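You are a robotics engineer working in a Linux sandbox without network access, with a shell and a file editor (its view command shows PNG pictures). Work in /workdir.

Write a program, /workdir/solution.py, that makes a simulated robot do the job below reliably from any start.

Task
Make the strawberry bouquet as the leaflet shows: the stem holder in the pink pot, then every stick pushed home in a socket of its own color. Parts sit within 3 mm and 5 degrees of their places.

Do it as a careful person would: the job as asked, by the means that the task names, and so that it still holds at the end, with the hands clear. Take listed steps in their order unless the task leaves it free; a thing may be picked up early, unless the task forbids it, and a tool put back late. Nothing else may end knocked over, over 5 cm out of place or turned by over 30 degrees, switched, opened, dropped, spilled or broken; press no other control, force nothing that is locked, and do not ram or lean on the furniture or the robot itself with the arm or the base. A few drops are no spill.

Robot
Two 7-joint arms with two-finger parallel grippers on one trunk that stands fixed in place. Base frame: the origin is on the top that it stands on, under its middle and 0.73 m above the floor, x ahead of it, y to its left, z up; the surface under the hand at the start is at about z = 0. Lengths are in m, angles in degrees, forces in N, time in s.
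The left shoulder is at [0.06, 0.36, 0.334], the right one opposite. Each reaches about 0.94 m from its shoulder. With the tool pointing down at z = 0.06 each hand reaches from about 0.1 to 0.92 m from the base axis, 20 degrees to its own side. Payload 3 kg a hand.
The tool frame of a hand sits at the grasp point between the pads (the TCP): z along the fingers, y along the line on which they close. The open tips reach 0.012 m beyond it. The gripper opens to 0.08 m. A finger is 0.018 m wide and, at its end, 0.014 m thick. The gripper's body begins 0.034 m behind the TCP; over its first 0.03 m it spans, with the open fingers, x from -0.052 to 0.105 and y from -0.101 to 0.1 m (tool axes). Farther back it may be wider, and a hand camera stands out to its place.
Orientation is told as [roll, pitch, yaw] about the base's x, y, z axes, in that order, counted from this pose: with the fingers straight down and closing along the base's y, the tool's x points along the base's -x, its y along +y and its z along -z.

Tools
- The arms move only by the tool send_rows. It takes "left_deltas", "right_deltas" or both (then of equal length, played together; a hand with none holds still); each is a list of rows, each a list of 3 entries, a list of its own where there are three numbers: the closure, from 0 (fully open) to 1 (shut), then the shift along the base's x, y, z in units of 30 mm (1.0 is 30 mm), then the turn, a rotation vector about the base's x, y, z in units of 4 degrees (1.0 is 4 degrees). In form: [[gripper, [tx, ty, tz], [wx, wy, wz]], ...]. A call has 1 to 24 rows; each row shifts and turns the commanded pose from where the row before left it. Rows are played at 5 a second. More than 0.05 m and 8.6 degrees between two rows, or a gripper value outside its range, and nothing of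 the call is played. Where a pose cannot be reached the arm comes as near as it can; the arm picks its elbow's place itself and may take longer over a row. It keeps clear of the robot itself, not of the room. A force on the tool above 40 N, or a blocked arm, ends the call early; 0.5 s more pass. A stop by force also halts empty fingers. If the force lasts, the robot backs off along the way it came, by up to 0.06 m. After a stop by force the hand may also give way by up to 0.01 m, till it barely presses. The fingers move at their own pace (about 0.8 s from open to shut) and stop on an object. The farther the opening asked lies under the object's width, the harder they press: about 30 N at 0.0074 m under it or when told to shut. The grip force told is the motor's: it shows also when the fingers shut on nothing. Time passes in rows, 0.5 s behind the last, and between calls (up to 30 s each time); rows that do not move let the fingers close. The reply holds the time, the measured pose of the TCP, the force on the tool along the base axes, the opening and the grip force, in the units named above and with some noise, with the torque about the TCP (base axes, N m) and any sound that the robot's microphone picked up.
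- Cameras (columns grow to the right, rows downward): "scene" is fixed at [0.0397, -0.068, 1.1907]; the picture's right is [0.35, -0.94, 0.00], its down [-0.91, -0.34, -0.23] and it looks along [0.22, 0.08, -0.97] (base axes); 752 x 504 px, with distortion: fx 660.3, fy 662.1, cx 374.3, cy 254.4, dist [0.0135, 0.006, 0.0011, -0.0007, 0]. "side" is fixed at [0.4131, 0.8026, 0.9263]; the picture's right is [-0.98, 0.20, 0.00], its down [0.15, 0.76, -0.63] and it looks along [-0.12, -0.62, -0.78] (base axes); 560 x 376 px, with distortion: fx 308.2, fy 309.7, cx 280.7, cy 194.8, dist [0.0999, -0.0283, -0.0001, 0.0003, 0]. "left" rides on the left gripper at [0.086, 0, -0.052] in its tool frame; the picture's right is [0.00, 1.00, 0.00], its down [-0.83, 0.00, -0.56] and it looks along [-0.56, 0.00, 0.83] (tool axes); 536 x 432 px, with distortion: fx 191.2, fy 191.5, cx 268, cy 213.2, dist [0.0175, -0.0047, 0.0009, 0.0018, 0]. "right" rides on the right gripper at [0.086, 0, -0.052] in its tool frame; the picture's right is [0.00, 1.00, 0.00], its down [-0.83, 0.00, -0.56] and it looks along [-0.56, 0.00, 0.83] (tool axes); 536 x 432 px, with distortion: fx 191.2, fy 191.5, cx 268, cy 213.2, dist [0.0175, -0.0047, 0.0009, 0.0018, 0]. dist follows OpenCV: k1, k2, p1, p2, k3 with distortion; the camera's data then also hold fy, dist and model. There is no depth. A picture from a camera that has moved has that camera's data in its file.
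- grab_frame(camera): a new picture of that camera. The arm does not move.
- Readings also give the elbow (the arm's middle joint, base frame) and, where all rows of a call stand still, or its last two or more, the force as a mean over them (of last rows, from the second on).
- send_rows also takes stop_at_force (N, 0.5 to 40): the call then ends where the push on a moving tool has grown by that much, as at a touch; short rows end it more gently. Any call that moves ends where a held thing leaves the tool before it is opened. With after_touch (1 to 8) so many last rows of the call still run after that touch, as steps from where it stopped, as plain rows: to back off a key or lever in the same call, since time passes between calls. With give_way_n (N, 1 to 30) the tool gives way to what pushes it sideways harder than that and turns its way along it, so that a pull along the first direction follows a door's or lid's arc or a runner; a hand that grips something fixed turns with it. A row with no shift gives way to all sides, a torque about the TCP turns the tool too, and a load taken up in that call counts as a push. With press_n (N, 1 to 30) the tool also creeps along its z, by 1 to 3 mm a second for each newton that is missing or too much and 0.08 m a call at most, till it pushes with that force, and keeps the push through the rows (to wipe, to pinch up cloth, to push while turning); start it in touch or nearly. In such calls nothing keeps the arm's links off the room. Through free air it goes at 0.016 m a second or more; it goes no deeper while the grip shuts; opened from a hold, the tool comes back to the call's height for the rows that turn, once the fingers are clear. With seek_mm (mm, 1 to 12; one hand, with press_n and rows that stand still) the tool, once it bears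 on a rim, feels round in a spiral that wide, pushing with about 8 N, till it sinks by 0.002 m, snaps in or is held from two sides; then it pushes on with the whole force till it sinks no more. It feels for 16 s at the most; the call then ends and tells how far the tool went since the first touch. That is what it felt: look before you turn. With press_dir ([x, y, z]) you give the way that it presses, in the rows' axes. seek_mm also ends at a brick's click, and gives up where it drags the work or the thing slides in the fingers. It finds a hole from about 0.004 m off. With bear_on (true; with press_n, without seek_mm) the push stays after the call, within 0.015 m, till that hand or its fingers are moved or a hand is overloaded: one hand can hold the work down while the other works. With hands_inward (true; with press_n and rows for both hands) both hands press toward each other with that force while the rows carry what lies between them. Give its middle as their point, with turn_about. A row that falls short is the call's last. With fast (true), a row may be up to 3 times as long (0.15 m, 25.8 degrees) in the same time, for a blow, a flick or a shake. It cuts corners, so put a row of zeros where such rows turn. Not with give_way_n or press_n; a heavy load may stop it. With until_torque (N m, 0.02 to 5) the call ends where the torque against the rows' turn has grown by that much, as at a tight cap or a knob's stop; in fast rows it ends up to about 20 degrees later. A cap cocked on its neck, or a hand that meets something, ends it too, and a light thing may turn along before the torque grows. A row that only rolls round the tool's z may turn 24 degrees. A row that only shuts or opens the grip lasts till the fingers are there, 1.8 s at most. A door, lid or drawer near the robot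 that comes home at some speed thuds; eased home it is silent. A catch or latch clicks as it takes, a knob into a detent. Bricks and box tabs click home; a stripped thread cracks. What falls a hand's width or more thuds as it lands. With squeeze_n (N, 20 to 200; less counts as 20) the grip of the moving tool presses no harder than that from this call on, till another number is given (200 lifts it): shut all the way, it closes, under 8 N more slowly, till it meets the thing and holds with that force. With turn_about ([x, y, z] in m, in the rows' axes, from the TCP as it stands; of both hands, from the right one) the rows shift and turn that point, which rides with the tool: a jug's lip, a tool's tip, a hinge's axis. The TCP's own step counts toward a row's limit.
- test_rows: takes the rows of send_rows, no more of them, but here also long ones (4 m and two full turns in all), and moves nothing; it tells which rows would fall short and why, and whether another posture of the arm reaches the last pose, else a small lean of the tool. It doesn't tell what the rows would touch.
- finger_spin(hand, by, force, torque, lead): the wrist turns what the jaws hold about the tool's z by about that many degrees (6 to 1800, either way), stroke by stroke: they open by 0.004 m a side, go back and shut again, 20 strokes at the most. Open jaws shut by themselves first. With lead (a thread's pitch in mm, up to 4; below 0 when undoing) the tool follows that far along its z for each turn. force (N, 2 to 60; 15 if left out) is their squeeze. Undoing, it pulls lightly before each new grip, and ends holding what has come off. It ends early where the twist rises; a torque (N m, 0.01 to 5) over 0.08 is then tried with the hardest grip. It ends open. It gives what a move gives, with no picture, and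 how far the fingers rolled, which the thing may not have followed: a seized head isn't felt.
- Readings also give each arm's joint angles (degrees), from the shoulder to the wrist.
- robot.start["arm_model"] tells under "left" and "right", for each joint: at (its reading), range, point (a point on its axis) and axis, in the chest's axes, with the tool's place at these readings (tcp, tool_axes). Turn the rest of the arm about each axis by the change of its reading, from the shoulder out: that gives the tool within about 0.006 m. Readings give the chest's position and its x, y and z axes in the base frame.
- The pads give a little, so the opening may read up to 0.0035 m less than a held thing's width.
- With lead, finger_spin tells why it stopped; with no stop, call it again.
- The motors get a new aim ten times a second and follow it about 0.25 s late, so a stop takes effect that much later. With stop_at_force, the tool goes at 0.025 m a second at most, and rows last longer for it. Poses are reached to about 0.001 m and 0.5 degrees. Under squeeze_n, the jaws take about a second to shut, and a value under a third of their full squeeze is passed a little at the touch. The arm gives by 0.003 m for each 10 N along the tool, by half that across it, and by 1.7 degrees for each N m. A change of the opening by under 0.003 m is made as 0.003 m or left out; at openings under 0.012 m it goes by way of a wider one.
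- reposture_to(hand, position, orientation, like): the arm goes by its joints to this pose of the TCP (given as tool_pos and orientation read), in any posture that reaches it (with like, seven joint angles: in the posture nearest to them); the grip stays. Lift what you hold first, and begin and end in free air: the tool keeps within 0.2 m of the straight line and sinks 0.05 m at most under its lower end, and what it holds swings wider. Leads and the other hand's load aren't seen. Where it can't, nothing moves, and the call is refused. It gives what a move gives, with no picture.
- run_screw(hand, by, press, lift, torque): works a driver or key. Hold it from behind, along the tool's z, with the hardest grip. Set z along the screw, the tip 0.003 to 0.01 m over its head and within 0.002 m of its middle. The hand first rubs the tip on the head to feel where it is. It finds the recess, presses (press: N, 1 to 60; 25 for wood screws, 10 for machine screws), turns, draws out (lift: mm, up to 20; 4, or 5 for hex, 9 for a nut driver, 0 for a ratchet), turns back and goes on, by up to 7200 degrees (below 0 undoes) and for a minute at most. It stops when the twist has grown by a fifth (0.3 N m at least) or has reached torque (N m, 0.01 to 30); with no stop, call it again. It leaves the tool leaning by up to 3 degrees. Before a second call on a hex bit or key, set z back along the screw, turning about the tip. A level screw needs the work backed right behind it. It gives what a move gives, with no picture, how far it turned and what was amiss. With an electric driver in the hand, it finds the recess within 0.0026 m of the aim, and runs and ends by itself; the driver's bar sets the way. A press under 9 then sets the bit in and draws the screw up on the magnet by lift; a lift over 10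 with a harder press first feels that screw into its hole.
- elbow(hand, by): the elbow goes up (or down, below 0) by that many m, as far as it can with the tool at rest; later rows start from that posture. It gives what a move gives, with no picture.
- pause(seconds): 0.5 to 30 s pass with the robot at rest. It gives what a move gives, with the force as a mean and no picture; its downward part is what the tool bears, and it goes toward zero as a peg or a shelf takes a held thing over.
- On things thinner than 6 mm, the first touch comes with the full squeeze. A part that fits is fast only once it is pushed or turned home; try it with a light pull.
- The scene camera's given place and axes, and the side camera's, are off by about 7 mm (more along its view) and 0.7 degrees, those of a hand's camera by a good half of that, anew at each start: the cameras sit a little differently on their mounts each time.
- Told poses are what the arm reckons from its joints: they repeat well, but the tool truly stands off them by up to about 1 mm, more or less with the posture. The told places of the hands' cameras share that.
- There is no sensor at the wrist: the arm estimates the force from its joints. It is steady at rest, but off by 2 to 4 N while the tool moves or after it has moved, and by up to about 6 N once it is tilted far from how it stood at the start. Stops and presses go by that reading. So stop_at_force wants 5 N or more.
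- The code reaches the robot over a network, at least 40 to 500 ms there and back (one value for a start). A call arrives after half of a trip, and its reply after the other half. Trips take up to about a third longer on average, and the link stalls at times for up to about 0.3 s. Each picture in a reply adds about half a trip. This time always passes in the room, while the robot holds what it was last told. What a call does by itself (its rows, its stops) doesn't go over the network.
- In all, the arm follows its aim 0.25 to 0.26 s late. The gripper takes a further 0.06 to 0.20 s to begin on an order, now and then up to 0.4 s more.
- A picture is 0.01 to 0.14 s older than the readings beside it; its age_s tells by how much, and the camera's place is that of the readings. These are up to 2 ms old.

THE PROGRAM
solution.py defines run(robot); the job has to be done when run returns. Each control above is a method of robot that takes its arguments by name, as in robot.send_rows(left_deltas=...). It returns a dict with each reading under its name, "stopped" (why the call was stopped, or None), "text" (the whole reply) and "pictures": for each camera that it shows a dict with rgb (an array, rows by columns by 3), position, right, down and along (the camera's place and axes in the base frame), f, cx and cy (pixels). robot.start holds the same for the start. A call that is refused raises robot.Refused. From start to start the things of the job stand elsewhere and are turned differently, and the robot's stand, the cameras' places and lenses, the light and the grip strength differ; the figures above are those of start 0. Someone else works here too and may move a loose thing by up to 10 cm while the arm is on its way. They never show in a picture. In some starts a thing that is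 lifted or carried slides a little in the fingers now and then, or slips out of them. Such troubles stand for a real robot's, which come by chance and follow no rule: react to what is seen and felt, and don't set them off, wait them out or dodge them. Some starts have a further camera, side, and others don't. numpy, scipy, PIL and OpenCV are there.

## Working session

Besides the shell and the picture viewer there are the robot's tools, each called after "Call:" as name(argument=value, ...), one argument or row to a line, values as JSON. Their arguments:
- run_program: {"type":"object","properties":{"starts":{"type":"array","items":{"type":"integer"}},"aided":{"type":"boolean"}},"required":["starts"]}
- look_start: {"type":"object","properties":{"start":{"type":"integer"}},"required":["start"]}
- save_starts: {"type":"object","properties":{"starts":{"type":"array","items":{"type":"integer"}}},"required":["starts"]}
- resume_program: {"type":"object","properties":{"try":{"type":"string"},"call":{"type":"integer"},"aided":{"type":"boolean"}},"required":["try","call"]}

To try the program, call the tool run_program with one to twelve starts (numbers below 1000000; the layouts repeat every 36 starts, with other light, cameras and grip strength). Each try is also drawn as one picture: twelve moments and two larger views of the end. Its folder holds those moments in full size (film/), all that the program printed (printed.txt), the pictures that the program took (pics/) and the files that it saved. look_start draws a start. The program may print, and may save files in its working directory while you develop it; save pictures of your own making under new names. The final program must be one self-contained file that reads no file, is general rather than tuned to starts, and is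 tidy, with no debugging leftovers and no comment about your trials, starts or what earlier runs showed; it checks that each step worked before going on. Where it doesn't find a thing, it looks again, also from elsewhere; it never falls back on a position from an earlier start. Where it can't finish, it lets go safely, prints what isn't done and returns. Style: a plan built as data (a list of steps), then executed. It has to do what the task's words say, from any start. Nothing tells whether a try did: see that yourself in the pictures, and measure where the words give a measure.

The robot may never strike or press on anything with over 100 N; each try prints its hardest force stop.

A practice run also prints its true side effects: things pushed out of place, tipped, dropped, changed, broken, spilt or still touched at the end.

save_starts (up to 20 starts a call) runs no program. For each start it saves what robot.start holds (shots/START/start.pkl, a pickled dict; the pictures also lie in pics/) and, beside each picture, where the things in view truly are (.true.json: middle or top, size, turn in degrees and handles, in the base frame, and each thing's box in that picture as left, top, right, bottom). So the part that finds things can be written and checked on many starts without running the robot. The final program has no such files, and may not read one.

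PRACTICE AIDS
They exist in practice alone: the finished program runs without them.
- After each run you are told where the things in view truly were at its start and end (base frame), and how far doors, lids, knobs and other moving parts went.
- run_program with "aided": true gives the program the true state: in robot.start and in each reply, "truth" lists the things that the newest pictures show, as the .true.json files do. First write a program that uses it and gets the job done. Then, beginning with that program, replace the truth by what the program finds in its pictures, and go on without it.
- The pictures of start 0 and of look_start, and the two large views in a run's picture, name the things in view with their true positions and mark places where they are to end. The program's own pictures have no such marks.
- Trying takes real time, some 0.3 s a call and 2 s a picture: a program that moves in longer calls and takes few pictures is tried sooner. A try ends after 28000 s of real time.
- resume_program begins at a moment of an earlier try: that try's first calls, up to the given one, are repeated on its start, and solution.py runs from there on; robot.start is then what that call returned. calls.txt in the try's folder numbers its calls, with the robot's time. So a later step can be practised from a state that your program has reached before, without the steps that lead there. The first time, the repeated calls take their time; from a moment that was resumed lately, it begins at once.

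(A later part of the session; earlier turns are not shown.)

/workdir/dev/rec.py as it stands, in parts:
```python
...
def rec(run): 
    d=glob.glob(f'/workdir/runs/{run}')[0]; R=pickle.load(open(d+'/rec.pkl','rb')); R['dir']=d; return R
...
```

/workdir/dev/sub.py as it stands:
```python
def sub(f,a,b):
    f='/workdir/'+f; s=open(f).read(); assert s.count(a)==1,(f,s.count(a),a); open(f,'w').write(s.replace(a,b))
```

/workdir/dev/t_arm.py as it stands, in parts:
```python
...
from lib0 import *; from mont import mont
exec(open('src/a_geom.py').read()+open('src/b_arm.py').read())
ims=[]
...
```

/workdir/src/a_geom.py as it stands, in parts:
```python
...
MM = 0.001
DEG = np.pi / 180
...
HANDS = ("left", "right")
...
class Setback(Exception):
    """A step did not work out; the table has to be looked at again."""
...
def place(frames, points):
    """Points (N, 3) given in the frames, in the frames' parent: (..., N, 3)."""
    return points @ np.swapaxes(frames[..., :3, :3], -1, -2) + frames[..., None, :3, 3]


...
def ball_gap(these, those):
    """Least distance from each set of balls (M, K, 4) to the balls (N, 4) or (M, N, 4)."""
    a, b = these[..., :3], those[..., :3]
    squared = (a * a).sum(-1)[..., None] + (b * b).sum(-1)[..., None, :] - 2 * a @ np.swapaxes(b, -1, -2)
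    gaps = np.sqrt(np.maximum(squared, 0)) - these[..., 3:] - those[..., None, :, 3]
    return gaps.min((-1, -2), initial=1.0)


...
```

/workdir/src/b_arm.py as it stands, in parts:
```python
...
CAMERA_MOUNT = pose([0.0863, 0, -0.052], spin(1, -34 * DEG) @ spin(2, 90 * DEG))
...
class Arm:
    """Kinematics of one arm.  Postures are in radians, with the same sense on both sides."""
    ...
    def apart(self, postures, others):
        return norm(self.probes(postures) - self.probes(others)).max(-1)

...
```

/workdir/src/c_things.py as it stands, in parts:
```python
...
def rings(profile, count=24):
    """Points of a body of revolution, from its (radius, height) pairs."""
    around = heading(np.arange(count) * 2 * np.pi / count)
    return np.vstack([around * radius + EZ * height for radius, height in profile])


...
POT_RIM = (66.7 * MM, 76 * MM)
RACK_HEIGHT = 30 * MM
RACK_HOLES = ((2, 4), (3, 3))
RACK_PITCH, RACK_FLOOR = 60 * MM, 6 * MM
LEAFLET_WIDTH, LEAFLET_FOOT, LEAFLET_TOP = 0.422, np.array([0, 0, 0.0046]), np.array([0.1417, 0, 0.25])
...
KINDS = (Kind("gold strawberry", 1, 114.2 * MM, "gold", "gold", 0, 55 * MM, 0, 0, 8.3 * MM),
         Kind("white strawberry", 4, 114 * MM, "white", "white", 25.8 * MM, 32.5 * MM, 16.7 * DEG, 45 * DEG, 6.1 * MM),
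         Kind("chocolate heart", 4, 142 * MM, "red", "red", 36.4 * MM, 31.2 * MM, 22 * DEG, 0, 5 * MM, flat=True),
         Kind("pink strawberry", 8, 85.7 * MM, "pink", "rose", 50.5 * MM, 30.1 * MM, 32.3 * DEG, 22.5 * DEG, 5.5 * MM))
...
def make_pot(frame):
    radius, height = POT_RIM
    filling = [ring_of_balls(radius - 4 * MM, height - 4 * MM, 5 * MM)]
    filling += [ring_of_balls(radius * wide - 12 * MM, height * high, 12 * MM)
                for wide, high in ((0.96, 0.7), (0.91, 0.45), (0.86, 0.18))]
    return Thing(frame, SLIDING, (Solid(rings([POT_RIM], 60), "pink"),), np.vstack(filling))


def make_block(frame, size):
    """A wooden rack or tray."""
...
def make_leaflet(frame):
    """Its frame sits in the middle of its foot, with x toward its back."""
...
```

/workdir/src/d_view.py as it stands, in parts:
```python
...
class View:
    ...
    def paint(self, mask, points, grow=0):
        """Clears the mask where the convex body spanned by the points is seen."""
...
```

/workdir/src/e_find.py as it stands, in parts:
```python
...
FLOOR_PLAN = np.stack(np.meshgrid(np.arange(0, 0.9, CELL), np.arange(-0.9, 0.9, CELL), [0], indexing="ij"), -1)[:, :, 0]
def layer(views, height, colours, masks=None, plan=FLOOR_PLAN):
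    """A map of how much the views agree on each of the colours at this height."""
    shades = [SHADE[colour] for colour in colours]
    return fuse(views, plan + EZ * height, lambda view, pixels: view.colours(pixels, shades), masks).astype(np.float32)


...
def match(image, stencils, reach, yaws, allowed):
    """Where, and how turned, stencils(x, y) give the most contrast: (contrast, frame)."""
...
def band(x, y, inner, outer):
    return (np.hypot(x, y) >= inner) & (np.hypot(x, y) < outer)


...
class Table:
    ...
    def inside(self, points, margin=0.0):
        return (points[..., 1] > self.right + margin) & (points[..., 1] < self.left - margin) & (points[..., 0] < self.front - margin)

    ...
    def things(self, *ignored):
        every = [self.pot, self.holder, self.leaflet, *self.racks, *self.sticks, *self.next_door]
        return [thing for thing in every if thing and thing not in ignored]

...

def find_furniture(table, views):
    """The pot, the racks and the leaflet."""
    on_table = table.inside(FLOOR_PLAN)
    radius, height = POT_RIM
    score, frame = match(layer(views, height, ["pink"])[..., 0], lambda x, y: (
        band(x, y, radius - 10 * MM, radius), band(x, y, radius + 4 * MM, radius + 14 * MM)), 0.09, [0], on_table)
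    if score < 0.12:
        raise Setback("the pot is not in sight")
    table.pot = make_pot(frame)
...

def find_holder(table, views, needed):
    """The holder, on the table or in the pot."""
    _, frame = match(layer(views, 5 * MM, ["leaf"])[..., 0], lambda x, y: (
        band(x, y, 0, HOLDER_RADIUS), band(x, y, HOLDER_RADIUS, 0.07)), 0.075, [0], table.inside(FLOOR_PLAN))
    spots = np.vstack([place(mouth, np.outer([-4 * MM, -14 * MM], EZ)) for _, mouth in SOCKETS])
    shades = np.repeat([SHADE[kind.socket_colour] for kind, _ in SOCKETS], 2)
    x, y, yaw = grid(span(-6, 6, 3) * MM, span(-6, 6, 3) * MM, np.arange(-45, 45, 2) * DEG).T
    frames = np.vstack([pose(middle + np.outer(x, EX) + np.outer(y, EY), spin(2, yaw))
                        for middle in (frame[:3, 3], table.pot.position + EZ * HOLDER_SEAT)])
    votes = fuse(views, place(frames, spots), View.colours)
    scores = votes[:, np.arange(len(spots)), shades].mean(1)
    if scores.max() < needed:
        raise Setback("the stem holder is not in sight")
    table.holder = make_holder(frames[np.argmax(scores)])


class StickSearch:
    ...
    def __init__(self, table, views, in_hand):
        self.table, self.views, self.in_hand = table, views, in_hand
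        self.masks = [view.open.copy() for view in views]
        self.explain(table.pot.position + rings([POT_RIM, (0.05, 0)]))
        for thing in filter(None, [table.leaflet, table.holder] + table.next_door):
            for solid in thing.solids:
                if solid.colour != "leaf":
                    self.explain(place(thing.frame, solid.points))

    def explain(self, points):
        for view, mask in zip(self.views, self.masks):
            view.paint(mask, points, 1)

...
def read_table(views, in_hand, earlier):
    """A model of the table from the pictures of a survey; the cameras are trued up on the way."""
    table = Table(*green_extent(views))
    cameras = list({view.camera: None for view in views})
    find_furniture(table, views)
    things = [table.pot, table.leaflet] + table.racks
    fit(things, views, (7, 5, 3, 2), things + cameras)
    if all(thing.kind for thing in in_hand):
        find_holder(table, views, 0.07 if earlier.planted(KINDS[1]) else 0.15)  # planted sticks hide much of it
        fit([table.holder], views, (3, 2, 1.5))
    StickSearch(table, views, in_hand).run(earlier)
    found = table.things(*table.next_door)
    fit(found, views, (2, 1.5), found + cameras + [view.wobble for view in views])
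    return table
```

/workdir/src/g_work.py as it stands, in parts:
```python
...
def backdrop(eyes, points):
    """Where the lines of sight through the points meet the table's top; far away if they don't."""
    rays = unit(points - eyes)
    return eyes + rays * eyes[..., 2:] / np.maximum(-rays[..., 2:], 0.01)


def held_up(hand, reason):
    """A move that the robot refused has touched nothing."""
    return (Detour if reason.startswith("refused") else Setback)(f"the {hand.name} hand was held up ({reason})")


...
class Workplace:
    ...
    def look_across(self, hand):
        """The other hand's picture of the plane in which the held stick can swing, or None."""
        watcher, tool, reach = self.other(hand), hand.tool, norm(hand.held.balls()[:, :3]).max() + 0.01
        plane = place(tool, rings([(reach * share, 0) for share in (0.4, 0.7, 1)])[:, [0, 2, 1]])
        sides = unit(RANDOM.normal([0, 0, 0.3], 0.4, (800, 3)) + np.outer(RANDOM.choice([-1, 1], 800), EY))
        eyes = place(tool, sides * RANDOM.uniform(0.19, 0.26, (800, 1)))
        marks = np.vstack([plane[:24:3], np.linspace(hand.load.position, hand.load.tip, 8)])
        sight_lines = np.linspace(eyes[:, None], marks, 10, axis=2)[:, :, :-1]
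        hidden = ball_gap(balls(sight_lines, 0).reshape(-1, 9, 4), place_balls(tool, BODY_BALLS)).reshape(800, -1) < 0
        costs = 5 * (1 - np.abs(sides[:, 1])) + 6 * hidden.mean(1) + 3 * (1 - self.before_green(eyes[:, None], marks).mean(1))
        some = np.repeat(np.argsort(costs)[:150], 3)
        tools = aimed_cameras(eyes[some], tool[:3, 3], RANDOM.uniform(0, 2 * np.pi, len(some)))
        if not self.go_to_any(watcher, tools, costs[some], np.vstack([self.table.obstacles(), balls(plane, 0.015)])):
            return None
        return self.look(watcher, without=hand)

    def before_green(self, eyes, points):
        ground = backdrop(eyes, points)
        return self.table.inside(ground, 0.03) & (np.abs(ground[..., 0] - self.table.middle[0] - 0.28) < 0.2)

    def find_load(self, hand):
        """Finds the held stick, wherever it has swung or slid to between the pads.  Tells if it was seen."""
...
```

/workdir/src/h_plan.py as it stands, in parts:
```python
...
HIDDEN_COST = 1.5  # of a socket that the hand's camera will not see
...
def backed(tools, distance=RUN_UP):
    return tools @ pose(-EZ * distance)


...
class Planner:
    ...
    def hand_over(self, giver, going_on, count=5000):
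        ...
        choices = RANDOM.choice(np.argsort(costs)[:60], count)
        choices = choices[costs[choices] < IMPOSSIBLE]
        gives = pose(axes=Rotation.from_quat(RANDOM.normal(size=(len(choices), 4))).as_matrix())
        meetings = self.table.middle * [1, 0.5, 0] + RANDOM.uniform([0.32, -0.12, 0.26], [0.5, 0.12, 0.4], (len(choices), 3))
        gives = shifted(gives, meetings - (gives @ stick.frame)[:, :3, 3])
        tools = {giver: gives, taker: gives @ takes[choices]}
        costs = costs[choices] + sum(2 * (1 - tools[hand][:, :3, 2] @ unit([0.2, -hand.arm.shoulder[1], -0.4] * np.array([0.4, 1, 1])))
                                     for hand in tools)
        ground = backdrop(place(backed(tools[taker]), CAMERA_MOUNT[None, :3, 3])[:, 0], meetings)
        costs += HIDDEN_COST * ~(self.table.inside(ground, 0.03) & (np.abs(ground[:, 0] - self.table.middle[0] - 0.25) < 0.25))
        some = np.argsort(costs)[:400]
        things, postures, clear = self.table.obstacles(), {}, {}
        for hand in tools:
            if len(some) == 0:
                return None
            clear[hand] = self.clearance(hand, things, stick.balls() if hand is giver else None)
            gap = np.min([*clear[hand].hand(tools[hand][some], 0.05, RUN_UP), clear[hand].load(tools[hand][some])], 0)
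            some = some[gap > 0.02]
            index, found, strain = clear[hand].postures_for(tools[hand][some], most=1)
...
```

```bash
cd /workdir && cat > dev/e1.py <<'E'
exec(open('dev/sub.py').read())
sub('src/a_geom.py','''    a, b = these[..., :3], those[..., :3]
''','''    if len(these) > 1 and these.size * those.shape[-2] > 4e6:
        halves = np.array_split(np.arange(len(these)), 2)
        return np.concatenate([ball_gap(these[half], those if those.ndim == 2 else those[half]) for half in halves])
    a, b = these[..., :3], those[..., :3]
''')
s=open('src/e_find.py').read()
a=s.index('def find_furniture'); b=s.index('def find_holder')
s=s[:a]+'''def masks_without(views, things):
    """For each picture, the parts that show none of these things."""
    masks = [view.open.copy() for view in views]
    for (view, mask), thing in itertools.product(zip(views, masks), things):
        for solid in thing.solids:
            if solid.colour != "leaf":  # sticks may lie on the holder's plate
                view.paint(mask, place(thing.frame, solid.points), 1)
    return masks


def find_furniture(table, views):
    """The leaflet, the pot and the racks."""
    def foot(x, y):
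        beyond = np.abs(y) - LEAFLET_WIDTH / 2
        return ((x > -0.008) & (x < 0) & (beyond < 0)) | ((np.abs(x) < 0.02) & (beyond > 0) & (beyond < 0.04)), \\
            (x > 0) & (x < 0.03) & (beyond < 0)
    score, frame = match(layer(views, 0, ["table"])[..., 0], foot, 0.26, np.arange(-40, 41, 2) * DEG,
                         table.inside(FLOOR_PLAN, 0.08) & (FLOOR_PLAN[..., 0] > 0.3))
    if score < 0.3:
        raise Setback("the leaflet is not in sight")
    table.leaflet = make_leaflet(frame)

    on_table, (radius, height) = table.inside(FLOOR_PLAN), POT_RIM
    pink = layer(views, height, ["pink"], masks_without(views, [table.leaflet]))[..., 0]  # the leaflet shows pots too
    score, frame = match(pink, lambda x, y: (
        band(x, y, radius - 10 * MM, radius), band(x, y, radius + 4 * MM, radius + 14 * MM)), 0.09, [0], on_table)
    if score < 0.12:
        raise Setback("the pot is not in sight")
    table.pot = make_pot(frame)

    wood = layer(views, RACK_HEIGHT, ["wood"])[..., 0]
    for holes in RACK_HOLES:
        def block(x, y):
            beyond = np.maximum(np.abs(x) - holes[0] * RACK_PITCH / 2, np.abs(y) - holes[1] * RACK_PITCH / 2)
            return beyond < 0, (beyond > 0) & (beyond < 0.02)
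        score, frame = match(wood, block, 0.17, np.arange(-90, 90, 3) * DEG, on_table)
        if score < 0.25:
            raise Setback("a rack is not in sight")
        table.racks.append(make_block(frame, np.array(holes) * RACK_PITCH))


'''+s[b:]
open('src/e_find.py','w').write(s)
sub('src/e_find.py','''        self.masks = [view.open.copy() for view in views]
        self.explain(table.pot.position + rings([POT_RIM, (0.05, 0)]))
        for thing in filter(None, [table.leaflet, table.holder] + table.next_door):
            for solid in thing.solids:
                if solid.colour != "leaf":
                    self.explain(place(thing.frame, solid.points))
''','''        self.masks = masks_without(views, table.things(table.pot, *table.racks))
        self.explain(table.pot.position + rings([POT_RIM, (0.05, 0)]))
''')
sub('src/e_find.py','''    found = table.things(*table.next_door)
''','''    if sum(map(table.planted, KINDS)) < sum(map(earlier.planted, KINDS)) / 2 - 1:
        raise Setback("the bouquet cannot be made out")
    found = table.things(*table.next_door)
''')
sub('src/h_plan.py','''        ground = backdrop(place(backed(tools[taker]), CAMERA_MOUNT[None, :3, 3])[:, 0], meetings)
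        costs += HIDDEN_COST * ~(self.table.inside(ground, 0.03) & (np.abs(ground[:, 0] - self.table.middle[0] - 0.25) < 0.25))
''','''        costs += HIDDEN_COST * ~before_green(self.table, place(backed(tools[taker]), CAMERA_MOUNT[None, :3, 3])[:, 0], meetings)
''')
sub('src/g_work.py','''    def before_green(self, eyes, points):
        ground = backdrop(eyes, points)
        return self.table.inside(ground, 0.03) & (np.abs(ground[..., 0] - self.table.middle[0] - 0.28) < 0.2)

''','')
sub('src/g_work.py','''def held_up(hand, reason):''','''def before_green(table, eyes, points):
    """Whether the points are seen with the open table behind them."""
    ground = backdrop(eyes, points)
    return table.inside(ground, 0.03) & (np.abs(ground[..., 0] - table.middle[0] - 0.26) < 0.22)


def held_up(hand, reason):''')
sub('src/g_work.py','''3 * (1 - self.before_green(eyes[:, None], marks).mean(1))''','''3 * (1 - before_green(self.table, eyes[:, None], marks).mean(1))''')
E
python3 dev/e1.py && bash build.sh dev/hook.py && for r in 148 150 153 154 172; do echo "== $r"; grep -v "see#\|hold#\| off \|touch short\|shut \|stands#.*True\|INSERT\|REGRIP" runs/035_start$r/log.txt | grep -v "PICK" | cut -c1-150 | awk '{print}' | grep -v "TAKE" | head -70; done | head -190
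```

```text
2735 solution.py
== 148
57 SURVEY pics 1-14 sticks 17 loose 8 planted 0 seated False
92   SET DOWN [.333,-.039,.098] call 48
128     across#19 gold  ev 0.55 [.67,.32,.89] d [-0.1,-0.8,1.0] 4deg eye [-.19,.1,-.03] err [0.6,-1.6,-3.3] tilt -3
248     across#31 white  ev 0.44 [.39,.54,.81] d [-0.4,0.2,0.1] 1deg eye [-.14,-.15,-.12] err [0.0,0.4,1.3] tilt -1
Another way is needed: the stick has slid in the fingers.
336     across#41 white  ev 0.41 [.35,.53,.7] d [2.8,-1.1,0.0] 1deg eye [.06,-.21,-.06] err [2.4,1.8,0.9] tilt -0
Another way is needed: the stick has slid in the fingers.
Another way is needed: the stick has slid in the fingers.
Another way is needed: the stick does not find its socket.
454     stands#61 False ev 0.18 [.14,.29,.46] lean 1.1  err [-3.8,-1.3,2.5] tilt -3
Setback: the stick is not seen standing in its socket.
522 SURVEY pics 62-75 sticks 17 loose 5 planted 4 seated True
567     across#77 red  ev 0.41 [.4,.46,.49] d [0.4,-0.2,1.7] 0deg eye [.0,-.21,.0] true ?
594   SET DOWN [.486,.322,.02] call 317
665 SURVEY pics 79-92 sticks 17 loose 6 planted 4 seated True
717     stands#98 False ev 0.07 [.1,.19,.29] lean 1.6  err [-1.9,-4.6,1.5] tilt -5
Setback: the stick is not seen standing in its socket.
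785 SURVEY pics 99-112 sticks 17 loose 5 planted 5 seated True
948     across#133 red  ev 0.50 [.36,.78,.69] d [-1.3,0.4,-0.2] 0deg eye [-.01,.25,.0] true ?
990     across#135 red  ev 0.75 [.75,.76,.84] d [-0.8,-0.3,1.7] 0deg eye [-.07,.23,-.01] true ?
1035     across#140 red  ev 0.44 [.4,.51,.51] d [-0.9,-0.6,-0.4] 0deg eye [-.01,-.24,-.07] true ?
1070     across#142 red  ev 0.72 [.73,.68,.89] d [0.6,0.6,0.2] 0deg eye [-.11,-.21,.07] true ?
Another way is needed: the stick cannot be brought to a socket.
1113     across#148 red  ev 0.52 [.44,.67,.87] d [1.1,-0.4,-0.6] 1deg eye [-.09,-.23,.03] true ?
1145     across#150 red  ev 0.71 [.75,.63,.92] d [0.4,0.3,1.2] 0deg eye [-.03,-.26,.01] true ?
1187     across#156 red  ev 0.53 [.45,.7,.65] d [1.4,1.0,0.6] 0deg eye [-.05,.19,.0] true ?
Setback: the left hand was held up (the arm took another posture).
1280 SURVEY pics 158-171 sticks 16 loose 4 planted 8 seated True
1295     across#172 red  ev 0.72 [.81,.55,.92] d [-0.1,0.8,1.6] 0deg eye [.04,.25,.0] true ?
1340     across#178 red  ev 0.53 [.36,.87,.67] d [-0.5,0.9,-0.8] 0deg eye [-.1,.22,.01] true ?
1379     across#180 red  ev 0.72 [.73,.7,.93] d [-0.1,-1.2,3.4] 0deg eye [.14,.16,-.02] true ?
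1680     across#208 pink  ev 0.64 [.71,.51,.78] d [-0.1,-0.6,0.3] 1deg eye [-.05,.2,.05] err [0.7,0.2,0.3] tilt 1
1767     across#215 pink  ev 0.64 [.67,.59,.85] d [-1.0,1.1,0.4] 1deg eye [-.01,-.21,.05] err [2.7,-0.1,1.2] tilt 1
Another way is needed: the stick has slid in the fingers.
Another way is needed: the stick has slid in the fingers.
1862     across#227 pink  ev 0.63 [.65,.6,.85] d [-1.7,1.4,1.0] 1deg eye [-.04,-.22,.03] err [2.1,-0.1,2.4] tilt 1
Another way is needed: the stick has slid in the fingers.
1947     across#237 pink  ev 0.65 [.63,.68,.79] d [-0.1,1.2,0.5] 1deg eye [-.11,-.18,-.11] err [-0.6,1.2,0.2] tilt 2
Another way is needed: the stick has slid in the fingers.
2007     stands#245 False ev 0.16 [.12,.24,.54] lean 1.4  err [-2.4,2.3,-0.3] tilt -3
Setback: the stick is not seen standing in its socket.
2071 SURVEY pics 246-259 sticks 17 loose 0 planted 17 seated True
== 150
46 SURVEY pics 1-14 sticks 17 loose 8 planted 0 seated False
81   SET DOWN [.322,-.037,.097] call 48
Another way is needed: the stick does not find its socket.
244     across#39 white  ev 0.50 [.53,.43,.79] d [1.0,1.2,-1.2] 1deg eye [-.16,.19,-.06] err [0.9,0.4,0.2] tilt -0
326     across#47 white NOT SEEN ev 0.04 [.12,.11,.77] d [0.2,0.2,0.0] 0deg eye [-.01,-.21,.07] err [-0.5,0.5,1.5] tilt 2
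330     across#48 white NOT SEEN ev 0.02 [.11,.1,.8] d [-0.2,-0.1,0.1] 0deg eye [.01,-.21,.07] err [-0.6,0.3,1.5] tilt 2
Another way is needed: the stick cannot be made out between the hands.
335    stop: refused: it found no way there; nothing moved
Another way is needed: the right hand was held up (refused: it found no way there; nothing moved).
345     across#49 white NOT SEEN ev 0.04 [.11,.12,.71] d [0.2,0.0,-0.3] 0deg eye [-.01,-.24,.07] err [-0.5,0.4,1.1] tilt 2
347     across#50 white NOT SEEN ev 0.17 [.15,.21,.64] d [-0.2,0.0,0.1] 0deg eye [.0,-.21,.07] err [-0.4,0.2,1.1] tilt 2
Another way is needed: the stick cannot be made out between the hands.
362     across#51 white  ev 0.52 [.5,.54,.78] d [0.6,2.0,-2.7] 3deg eye [-.09,.19,-.02] err [1.5,0.2,2.1] tilt -0
395     stands#56 False ev 0.20 [.1,.41,.82] lean 5.3  err [-1.1,4.2,-1.4] tilt 2
Setback: the stick is not seen standing in its socket.
447 SURVEY pics 57-70 sticks 17 loose 6 planted 5 seated True
519     across#78 red  ev 0.40 [.75,.17,.78] d [0.2,1.7,-0.7] 1deg eye [-.2,-.13,.01] true ?
581     across#86 red  ev 0.63 [.72,.46,.88] d [-0.4,1.7,-0.3] 1deg eye [-.16,-.13,.0] true ?
666     across#96 red  ev 0.63 [.75,.41,.91] d [1.3,-1.6,-0.4] 0deg eye [-.06,.24,-.06] err [0.1,1.5,-0.4] tilt 0
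Another way is needed: the stick has slid in the fingers.
951     across#131 pink  ev 0.51 [.74,.19,.87] d [0.7,-0.7,0.3] 0deg eye [-.17,.17,-.03] err [0.3,0.1,-0.5] tilt 1
1021     across#139 pink  ev 0.78 [.8,.74,.78] d [1.1,-0.5,0.9] 1deg eye [-.18,.12,-.1] err [0.3,-0.7,0.3] tilt -1
1046    stop: refused: it found no way there; nothing moved
Another way is needed: the left hand was held up (refused: it found no way there; nothing moved).
1069     stands#145 False ev 0.25 [.36,.18,.58] lean 0.8  err [-1.0,3.3,0.2] tilt -3
Setback: the stick is not seen standing in its socket.
1125 SURVEY pics 146-159 sticks 17 loose 1 planted 16 seated True
1161     across#161 pink  ev 0.57 [.66,.4,.82] d [-0.3,2.6,0.8] 1deg eye [.02,-.22,-.01] err [-1.1,-0.5,-2.0] tilt -0
Another way is needed: the stick has slid in the fingers.
Another way is needed: the stick has slid in the fingers.
1269 SURVEY pics 172-185 sticks 17 loose 0 planted 17 seated True
== 153
45 SURVEY pics 1-14 sticks 17 loose 8 planted 0 seated False
45 DRAW left [.252,.106,.0] by [.022,-.037,.0] at [.03,-.053,.066] cost 0.3 call 37
129 SURVEY pics 16-29 sticks 17 loose 8 planted 0 seated False
162   SET DOWN [.273,.067,.097] call 97
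205     across#35 gold  ev 0.65 [.57,.81,.51] d [-3.7,-0.1,6.6] 5deg eye [-.05,.24,-.05] err [-1.0,0.3,1.0] tilt 0
303     across#47 white NOT SEEN ev 0.17 [.15,.2,.84] d [0.2,-0.1,-0.2] 0deg eye [.0,-.25,.04] err [0.3,-0.8,0.2] tilt -0
305     across#48 white  ev 0.25 [.21,.34,.85] d [0.6,0.1,0.0] 1deg eye [-.06,-.25,.03] err [0.2,0.3,-0.5] tilt -1
377     across#55 white  ev 0.56 [.63,.42,.83] d [1.4,-0.6,-2.2] 0deg eye [-.13,.14,-.08] err [-1.0,1.2,1.0] tilt 0
436     across#63 white  ev 0.60 [.59,.62,.85] d [2.4,-0.5,1.6] 2deg eye [-.14,-.14,-.01] err [-0.5,-0.8,1.5] tilt 1
576     across#81 red  ev 0.61 [.77,.3,.81] d [1.6,-0.9,-1.7] 0deg eye [-.12,-.17,-.03] true ?
Setback: a thing is not where it was seen.
682 SURVEY pics 89-102 sticks 17 loose 3 planted 8 seated True
712     across#105 red  ev 0.66 [.67,.62,.9] d [-1.8,-0.7,-3.5] 1deg eye [.07,-.25,.02] true ?
Another way is needed: the stick has slid in the fingers.
1035     across#145 pink  ev 0.70 [.69,.73,.82] d [0.0,-1.1,-1.0] 0deg eye [-.05,.2,-.04] err [-0.3,0.5,0.7] tilt 0
1101     across#153 pink  ev 0.62 [.75,.37,.86] d [-2.0,0.0,0.5] 3deg eye [-.02,-.22,.03] err [0.7,-0.5,0.3] tilt 2
Another way is needed: the stick has slid in the fingers.
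1199 SURVEY pics 161-174 sticks 17 loose 0 planted 17 seated True
== 154
48 SURVEY pics 1-14 sticks 17 loose 7 planted 0 seated False
48 DRAW right [.269,-.073,.0] by [.015,.026,.0] at [.032,.052,.066] cost 0.2 call 38
122 SURVEY pics 16-29 sticks 17 loose 7 planted 0 seated False
151   SET DOWN [.287,-.046,.095] call 95
Another way is needed: the stick has slid in the fingers.
Another way is needed: the stick has slid in the fingers.
Setback: the right hand has lost its load.
335 SURVEY pics 49-62 sticks 17 loose 7 planted 2 seated True
383     across#65 white  ev 0.30 [.18,.55,.74] d [-0.9,-1.4,4.4] 4deg eye [-.02,-.25,-.03] err [0.4,-0.9,2.7] tilt -1
462     across#73 white  ev 0.37 [.45,.23,.77] d [-0.3,1.2,4.7] 1deg eye [.23,-.11,.01] err [-1.9,-2.5,-1.0] tilt -3
540     across#80 white  ev 0.38 [.36,.42,.77] d [0.5,1.5,1.5] 1deg eye [-.07,.22,.04] err [1.5,0.0,-0.2] tilt 0
Setback: the right hand did not get hold.
766 SURVEY pics 103-116 sticks 17 loose 4 planted 8 seated True
806     across#119 red NOT SEEN ev 0.01 [.46,.04,.84] d [0.0,0.0,0.1] 0deg eye [-.15,-.14,.0] true ?
809     across#120 red  ev 0.57 [.73,.26,.85] d [-1.1,1.1,0.5] 1deg eye [-.2,-.15,-.02] true ?
967     across#137 pink  ev 0.58 [.69,.36,.85] d [-1.5,-0.4,-4.6] 3deg eye [-.15,-.16,-.06] err [0.6,0.5,2.1] tilt 1
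Another way is needed: the stick has slid in the fingers.
Another way is needed: the stick has slid in the fingers.
Another way is needed: the stick has slid in the fingers.
Another way is needed: the stick has slid in the fingers.
Another way is needed: the stick has slid in the fingers.
Another way is needed: the stick has slid in the fingers.
Another way is needed: the stick has slid in the fingers.
Another way is needed: the stick has slid in the fingers.
Another way is needed: the stick does not find its socket.
1239     across#183 pink  ev 0.54 [.68,.26,.86] d [1.8,-0.4,0.7] 3deg eye [-.18,.16,-.04] err [-0.4,1.7,0.4] tilt 3
Another way is needed: the stick has slid in the fingers.
1317     across#194 pink  ev 0.71 [.73,.67,.88] d [0.2,0.0,1.9] 1deg eye [-.17,-.2,-.02] err [-0.5,-0.1,-0.9] tilt -1
Another way is needed: the stick has slid in the fingers.
Another way is needed: the stick has slid in the fingers.
Another way is needed: the stick has slid in the fingers.
Another way is needed: the stick has slid in the fingers.
1441 SURVEY pics 210-223 sticks 17 loose 0 planted 17 seated True
== 172
53 SURVEY pics 1-14 sticks 17 loose 9 planted 0 seated False
53 DRAW right [.272,-.133,.0] by [.03,.03,.0] at [.043,.043,.066] cost 0.1 call 38
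130 SURVEY pics 16-29 sticks 17 loose 9 planted 0 seated False
163   SET DOWN [.303,-.101,.097] call 94
215     across#35 gold  ev 0.77 [.76,.8,.87] d [0.1,-0.3,0.5] 1deg eye [.07,.21,-.01] err [0.4,0.4,0.5] tilt 0
Another way is needed: the stick has slid in the fingers.
417     across#60 white  ev 0.37 [.18,.76,.77] d [10.9,2.2,42.8] 23deg eye [-.02,-.22,.0] err [2.4,-2.2,2.4] tilt 0
Another way is needed: the stick has turned in the fingers.
Setback: the right hand was held up (the arm took another posture).
496 SURVEY pics 61-74 sticks 16 loose 7 planted 4 seated True
513     across#75 white NOT SEEN ev 0.05 [.07,.15,.81] d [0.2,0.5,-0.3] 0deg eye [-.01,-.22,.02] err [3.4,-2.2,3.9] tilt -3
515     across#76 white NOT SEEN ev 0.09 [.03,.21,.7] d [-0.1,-0.3,0.2] 0deg eye [.01,-.24,-.01] err [3.2,-2.4,3.8] tilt -3
Another way is needed: the stick cannot be made out between the hands.
525    stop: refused: it found no way there; nothing moved
Setback: the right hand was held up (the arm took another posture).
561    stop: refused: it found no way there; nothing moved
605 SURVEY pics 77-90 sticks 16 loose 7 planted 4 seated True
620     across#91 white  ev 0.43 [.33,.64,.81] d [9.2,1.9,12.7] 8deg eye [-.07,.23,-.05] err [1.1,-1.5,4.8] tilt -1
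Another way is needed: the stick has turned in the fingers.
630     across#92 white  ev 0.37 [.45,.2,.64] d [4.7,2.0,-3.3] 10deg eye [-.16,.13,-.1] err [3.0,2.1,13.4] tilt 6
Another way is needed: the stick has turned in the fingers.
644     across#93 white  ev 0.45 [.34,.68,.85] d [1.3,-2.9,9.0] 5deg eye [-.04,-.21,.04] err [2.8,-0.8,1.4] tilt 0
Another way is needed: the stick has turned in the fingers.
655     across#94 white  ev 0.31 [.18,.58,.84] d [-0.6,-0.6,2.0] 1deg eye [-.04,-.23,.01] err [2.6,-2.0,0.6] tilt 2
735   SET DOWN [.339,.362,.022] call 404
795 SURVEY pics 101-114 sticks 17 loose 8 planted 5 seated True
Setback: the left hand was held up (the arm took another posture).
866 SURVEY pics 115-128 sticks 17 loose 8 planted 5 seated True
910   SET DOWN [.498,.284,.039] call 509
976 SURVEY pics 131-144 sticks 17 loose 8 planted 5 seated True
1017     across#147 red  ev 0.27 [.22,.39,.56] d [-1.0,-1.0,2.6] 0deg eye [.15,-.16,-.06] err [1.1,0.5,-0.8] tilt -4
Setback: the right hand met something on its way in.
1094 SURVEY pics 149-162 sticks 16 loose 7 planted 5 seated True
1112     across#163 red NOT SEEN ev 0.03 [.1,.11,.52] d [-0.1,-0.1,0.0] 0deg eye [.18,-.12,.01] err [1.0,-0.1,0.2] tilt -5
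1114     across#164 red  ev 0.36 [.43,.24,.72] d [-4.2,5.7,7.2] 7deg eye [.16,-.18,-.03] err [-3.1,0.2,-3.2] tilt 0
Another way is needed: the stick has turned in the fingers.
1135     across#165 red  ev 0.64 [.74,.44,.91] d [1.2,1.7,6.4] 4deg eye [.13,-.17,-.03] err [-2.5,-0.1,-2.9] tilt 2
Another way is needed: the stick has slid in the fingers.
1252     across#180 red  ev 0.64 [.78,.35,.86] d [-0.3,0.1,0.9] 0deg eye [-.02,.23,.0] true ?
1337     across#188 red  ev 0.59 [.74,.29,.86] d [-0.6,0.1,0.0] 2deg eye [.0,.26,-.02] true ?
Another way is needed: the stick has slid in the fingers.
1468    stop: refused: it found no way there; nothing moved
Another way is needed: the stick has slid in the fingers.
Another way is needed: the stick finds no bottom.
Another way is needed: the stick has slid in the fingers.
1583    stop: refused: it found no way there; nothing moved
Another way is needed: the right hand was held up (refused: it found no way there; nothing moved).
1583    stop: refused: it found no way there; nothing moved
Another way is needed: the right hand was held up (refused: it found no way there; nothing moved).
1583    stop: refused: it found no way there; nothing moved
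Another way is needed: the right hand was held up (refused: it found no way there; nothing moved).
1592    stop: refused: it found no way there; nothing moved
Another way is needed: the right hand was held up (refused: it found no way there; nothing moved).
1595    stop: refused: it found no way there; nothing moved
Another way is needed: the right hand was held up (refused: it found no way there; nothing moved).
1595    stop: refused: it found no way there; nothing moved
Another way is needed: the right hand was held up (refused: it found no way there; nothing moved).
1608    stop: refused: it found no way there; nothing moved
Another way is needed: the right hand was held up (refused: it found no way there; nothing moved).
1613   SET DOWN [.408,.352,.023] call 876
1679 SURVEY pics 209-222 sticks 17 loose 6 planted 9 seated True
```

```bash
cd /workdir && awk '$1>=930 && $1<=1190 || /^[A-Z]/' runs/035_start148/log.txt | sed -n '/across#133/,/across#150/p' | cut -c1-170 | grep -v "see#.* pot " | head -50; cat dev/cl.py
```

```text
948     across#133 red  ev 0.50 [.36,.78,.69] d [-1.3,0.4,-0.2] 0deg eye [-.01,.25,.0] true ?
961     see#134 red  ev 0.73 [.73,.75,.84] d [-1.3,1.4,0.0] 0deg true ?
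961   TAKE left red [.496,-.113,.347] set [40,-110,75,0,2,0,9] cost 5.0 exit None call 514
969     shut 3.4 of 4.0 grips 19.6 17.7
990     across#135 red  ev 0.75 [.75,.76,.84] d [-0.8,-0.3,1.7] 0deg eye [-.07,.23,-.01] true ?
993     see#136 red  ev 0.79 [.78,.81,.84] d [0.9,0.2,0.6] 0deg true ?
993   TAKE right red [.352,-.029,.367] set [0,60,0,0,4,0,8] cost 3.3 exit None call 530
1001     shut 11.4 of 11.4 grips 20.2 17.8
1015     hold#137 was 0.58 ev 0.62 [.56,.73,.73] at [2.7,0.3,5.4] tip [126.2,0.1,75.5] true ? dtip [0.2,0.1,-0.3] 
1017     hold#138 was 0.57 ev 0.72 [.69,.78,.77] at [7.2,0.1,2.8] tip [131.0,-0.1,72.4] true ? dtip [4.9,-0.1,-3.5] 
1020     hold#139 was 0.48 ev 0.60 [.54,.72,.68] at [2.8,0.5,5.2] tip [126.5,0.1,75.0] true ? dtip [0.5,0.1,-0.9] 
1035     across#140 red  ev 0.44 [.4,.51,.51] d [-0.9,-0.6,-0.4] 0deg eye [-.01,-.24,-.07] true ?
1045     see#141 red  ev 0.59 [.49,.77,.88] d [0.4,1.0,-1.0] 0deg true ?
1045   TAKE left red [.409,.032,.378] set [40,-90,285,0,2,0,9] cost 4.5 exit None call 555
1053     shut 2.9 of 4.0 grips 19.9 17.7
1070     across#142 red  ev 0.72 [.73,.68,.89] d [0.6,0.6,0.2] 0deg eye [-.11,-.21,.07] true ?
1077     see#143 red  ev 0.79 [.82,.72,.92] d [0.1,-1.1,-0.3] 0deg true ?
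1077   TAKE right red [.372,.002,.34] set [0,60,0,0,4,0,8] cost 3.0 exit None call 570
1085     shut 11.4 of 11.4 grips 20.5 17.1
Another way is needed: the stick cannot be brought to a socket.
1099     hold#144 was 0.51 ev 0.63 [.59,.71,.82] at [2.4,0.5,4.5] tip [125.2,0.4,75.9] true ? dtip [0.0,0.4,0.5] 
1101     hold#145 was 0.50 ev 0.63 [.56,.77,.86] at [2.3,0.7,4.5] tip [125.2,0.3,75.6] true ? dtip [0.0,0.3,0.2] 
1103     hold#146 was 0.44 ev 0.68 [.68,.67,.87] at [6.7,0.5,2.5] tip [130.4,0.4,72.3] true ? dtip [5.2,0.4,-3.1] 
1105     hold#147 was 0.50 ev 0.62 [.57,.71,.8] at [2.5,0.4,4.5] tip [125.4,0.6,75.6] true ? dtip [0.2,0.6,0.2] 
1113     across#148 red  ev 0.52 [.44,.67,.87] d [1.1,-0.4,-0.6] 1deg eye [-.09,-.23,.03] true ?
1120     see#149 red  ev 0.66 [.61,.75,.88] d [-0.5,0.8,-0.6] 0deg true ?
1120   TAKE left red [.32,-.018,.381] set [40,-90,285,0,2,0,9] cost 4.9 exit None call 593
1127     shut 2.6 of 4.0 grips 37.9 17.7
1145     across#150 red  ev 0.71 [.75,.63,.92] d [0.4,0.3,1.2] 0deg eye [-.03,-.26,.01] true ?
import pickle,sys,numpy as np
R=pickle.load(open(f'runs/{sys.argv[1]}/rec.pkl','rb'))
for i in range(int(sys.argv[2]),int(sys.argv[3])):
    c,kw,r=R['calls'][i]
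    if c=='grab_frame': print(i+1,c,kw['camera']); continue
    h=kw.get('hand') or ('left' if 'left_deltas' in kw else 'right'); d=kw.get(h+'_deltas')
    print(i+1,r['time_s'],c[:6],h,d and (len(d),round(d[0][0],2),(np.sum([x[1] for x in d],0)*30).round(1).tolist()),{k:v for k,v in kw.items() if k[-2:]=='_n' or 'force' in k},r[h+'_tool_pos'],r[h+'_force'],r[h+'_opening'],str(r['stopped'] or '')[:90])
```

```bash
cd /workdir && cat > dev/t_post.py <<'E'
exec(open('/workdir/dev/rec.py').read())
for run in sys.argv[1:]:
    if not os.path.exists(f'/workdir/runs/{run}/rec.pkl'): continue
    R=rec(run); arms={h:Arm(h,R['start']) for h in HANDS}; prev=R['start']; n=0
    for i,(c,kw,rep) in enumerate(R['calls']):
        if c=='grab_frame': continue
        if c=='reposture_to':
            n+=1; h=kw['hand']; a=arms[h]; q=np.array(rep[h+' joint angles'] if h+' joint angles' in rep else rep[h+'_joint angles'])*a.sense; like=np.array(kw['like'])*a.sense
            d=a.apart(q*DEG,like*DEG)
            if d>.05: print(run,i,h,'%.2f'%d,'from',np.round(np.array(prev[h+'_joint angles'])*a.sense).astype(int).tolist(),'like',np.round(like).astype(int).tolist(),'got',np.round(q).astype(int).tolist(),str(rep['stopped'])[:40])
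        prev=rep
E
python3 dev/t_post.py $(ls runs | grep '^03[145]'); sed -n 68,172p src/b_arm.py
```

```text
031_start68 279 left 0.13 from [-24, -27, 11, 140, -55, 69, 167] like [20, -59, -31, 114, -40, 94, 187] got [-9, -47, -24, 117, -20, 82, 171] None
034_start147 449 left 0.06 from [-61, -22, 28, 78, -27, 84, 42] like [-66, -48, 54, 63, -54, 83, 59] got [-53, -32, 69, 62, -81, 97, 63] None
034_start150 629 left 0.06 from [-1, -1, -27, 140, -86, 71, 35] like [16, -19, -48, 161, -117, 75, -57] got [11, -16, -43, 155, -106, 71, -44] stopped (left hand): the held thing left
034_start152 578 left 0.05 from [-67, -46, 22, 83, 29, 53, 68] like [-74, -56, 64, 80, 1, 91, 57] got [-68, -44, 72, 79, -14, 93, 66] None
034_start172 723 left 0.10 from [-61, -28, 59, 81, 10, 91, 38] like [-79, -54, 61, 69, 25, 88, 64] got [-66, -28, 81, 70, -13, 86, 82] None
035_start148 637 left 0.09 from [-79, -41, 48, 156, -76, 27, -80] like [-86, -53, 49, 125, -72, 80, -74] got [-69, -40, 44, 124, -83, 95, -71] None
035_start149 757 right 0.14 from [6, -8, 20, 148, -33, 60, -43] like [47, 14, -1, 119, -17, 78, -23] got [27, 1, 7, 135, -26, 69, -35] stopped (right hand): the force on the t
035_start172 228 right 0.12 from [53, -11, 34, 156, -75, 97, 49] like [95, -50, 7, 118, -14, 92, 50] got [127, -50, -5, 116, -30, 100, 66] None
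035_start172 293 right 0.24 from [44, -4, -42, 92, 1, 95, 4] like [16, -73, 38, 142, -28, 83, 79] got [62, -50, 19, 138, -52, 110, 106] None
035_start172 449 left 0.10 from [-55, -32, 22, 108, 17, 70, -35] like [-59, -60, -16, 125, 33, 43, -80] got [-83, -55, -9, 123, 56, 56, -94] None
class Arm:
    """Kinematics of one arm.  Postures are in radians, with the same sense on both sides."""

    def __init__(self, name, start):
        model = start["arm_model"][name]
        self.name = name
        self.sense = np.array([-1, 1, -1, 1, -1, 1, -1]) if name == "left" else np.ones(7)
        self.shoulder = np.array(model["point"][0]) + start["chest position"]
        self.low, self.high = np.sort(np.array(model["range"]) * DEG * self.sense[:, None], 1).T
        self.low[5] = max(self.low[5], -26 * DEG)  # bent back farther, the hand comes too near the forearm
        self.foot = balls(self.shoulder * [1, 1, 0] + [[0, 0, 0.02], [0, 0, 0.09], [-0.07, 0, 0.04]],
                          [0.105, 0.08, 0.105])

    def frames(self, postures):
        """The seven link frames and the tool frame: (..., 8, 4, 4)."""
        frame, out = pose(self.shoulder), []
        for joint in range(7):
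            frame = frame @ pose(JOINT_OFFSETS[joint], spin(1 if joint % 2 else 2, postures[..., joint]))
            out.append(frame)
        return np.stack(out + [frame @ pose(JOINT_OFFSETS[7])], -3)

    def tool(self, postures):
        return self.frames(postures)[..., 7, :, :]

    def link_balls(self, frames):
        links = frames[..., LINK_OF_BALL, :3, :]
        local = LINK_BALLS[:, 1:4] * MM * [1, self.sense[0], 1]
        centres = np.einsum("...kij,kj->...ki", links[..., :3], local) + links[..., 3]
        return np.concatenate([centres, np.broadcast_to(LINK_BALLS[:, 4:] * MM, centres.shape[:-1] + (1,))], -1)

    def balls(self, posture, opening):
        """The whole arm, as the other arm has to keep clear of it."""
        frames = self.frames(posture)
        links = self.link_balls(frames) + np.outer(np.where(LINK_OF_BALL < 2, 21, 10), [0, 0, 0, MM])
        return np.vstack([self.foot, links, place_balls(frames[7], hand_balls(opening))])

    def probes(self, postures):
        """A few points of the arm, to measure how far it moves."""
        frames = self.frames(postures)
        tips = place(frames[..., 7, :, :], np.array([[0, 0, 0.1], [0.1, 0, -0.06], [0, 0.1, -0.06], [0, -0.1, -0.06]]))
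        return np.concatenate([frames[..., 3:5, :3, 3], tips], -2)

    def apart(self, postures, others):
        return norm(self.probes(postures) - self.probes(others)).max(-1)

    def slack(self, postures):
        """How far the postures stay from the joint limits."""
        return np.minimum(postures - self.low, self.high - postures).min(-1)

    def solve(self, tools, step=5 * DEG, slack=6 * DEG):
        """Postures for the tool poses, sampled over the last joint: (index of the pose, posture)."""
        tools = np.reshape(tools, (-1, 4, 4))
        last = np.arange(self.low[6] + slack, self.high[6] - slack, step)
        wrist = tools[:, None, :3, :3] @ spin(2, -last)
        back = np.einsum("nkji,nj->nki", wrist, self.shoulder - tools[:, :3, 3]) + JOINT_OFFSETS[6:].sum(0)
        (ux, _, uz), (fx, _, fz) = JOINT_OFFSETS[3:5]
        upper, fore = np.hypot(ux, uz), np.hypot(fx, fz)
        bend = ((back ** 2).sum(-1) - upper ** 2 - fore ** 2) / (2 * upper * fore)
        q4 = np.arccos(np.clip(bend, -1, 1)) + np.arctan2(ux, uz) - np.arctan2(fx, fz)
        side, ahead = uz * np.sin(q4) - ux * np.cos(q4) - fx, -(ux * np.sin(q4) + uz * np.cos(q4) + fz)
        reach = np.hypot(back[..., 0], back[..., 2])
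        index, k = np.nonzero((np.abs(bend) < 0.96) & (np.abs(ahead) < reach) & (q4 < self.high[3] - slack))
        back, wrist, q4, side, ahead, reach = (v[index, k] for v in (back, wrist, q4, side, ahead, reach))
        found = []
        for flip in (1, -1):
            q6 = flip * np.arccos(ahead / reach) - np.arctan2(back[:, 0], back[:, 2])
            q6 = (q6 + np.pi / 2) % (2 * np.pi) - np.pi / 2
            q5 = np.arctan2(-back[:, 1] * side, (np.cos(q6) * back[:, 0] + np.sin(q6) * back[:, 2]) * side)
            axes = wrist @ spin(1, -q6) @ spin(2, -q5) @ spin(1, -q4)
            for lean in (1, -1):
                found.append(np.stack([np.arctan2(lean * axes[:, 1, 2], lean * axes[:, 0, 2]),
                                       lean * np.arccos(np.clip(axes[:, 2, 2], -1, 1)),
                                       np.arctan2(lean * axes[:, 2, 1], -lean * axes[:, 2, 0]),
                                       q4, q5, q6, last[k]], 1))
        postures, index = np.concatenate(found), np.tile(index, 4)
        keep = (self.slack(postures) > slack) & (np.abs(postures[:, [0, 2]]).max(1) < 115 * DEG)
        return index[keep], postures[keep]

    def follow(self, posture, *goals, step=0.012):
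        """The postures that the controller takes on straight moves, or None where it would fall short."""
        aims, trail = [self.tool(posture)], [posture]
        for goal in goals:
            start = aims[-1]
            shift, turn = offset(start, goal)
            aims += [between(start, goal, share) for share in span(0, 1, step / max(norm(shift), 0.15 * norm(turn), 1e-6))[1:]]
        for aim in aims[1:]:
            q = trail[-1]
            for _ in range(2):
                frames = self.frames(q)
                axes = frames[np.arange(7), :3, [2, 1, 2, 1, 2, 1, 2]]
                jacobian = np.hstack([np.cross(axes, frames[7, :3, 3] - frames[:7, :3, 3]), axes]).T
                miss = np.concatenate(offset(frames[7], aim))
                q = q + jacobian.T @ np.linalg.solve(jacobian @ jacobian.T + 1e-6 * np.eye(6), miss)
            if self.slack(q) < 1.5 * DEG or np.abs(q - trail[-1]).max() > 14 * DEG or q[3] < 38 * DEG:
                return None
            trail.append(q)
        return np.array(trail)

    def strain(self, postures):
        """A cost that favours an upright elbow and joints well inside their ranges."""
        room = np.minimum(postures - self.low, self.high - postures)
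        near_limit = np.exp(-room / (np.array([15, 15, 15, 5, 15, 12, 15]) * DEG)).sum(-1)
        return (postures[..., [0, 2, 4]] ** 2 @ [0.15, 0.3, 0.15]) + 1.5 * near_limit
```

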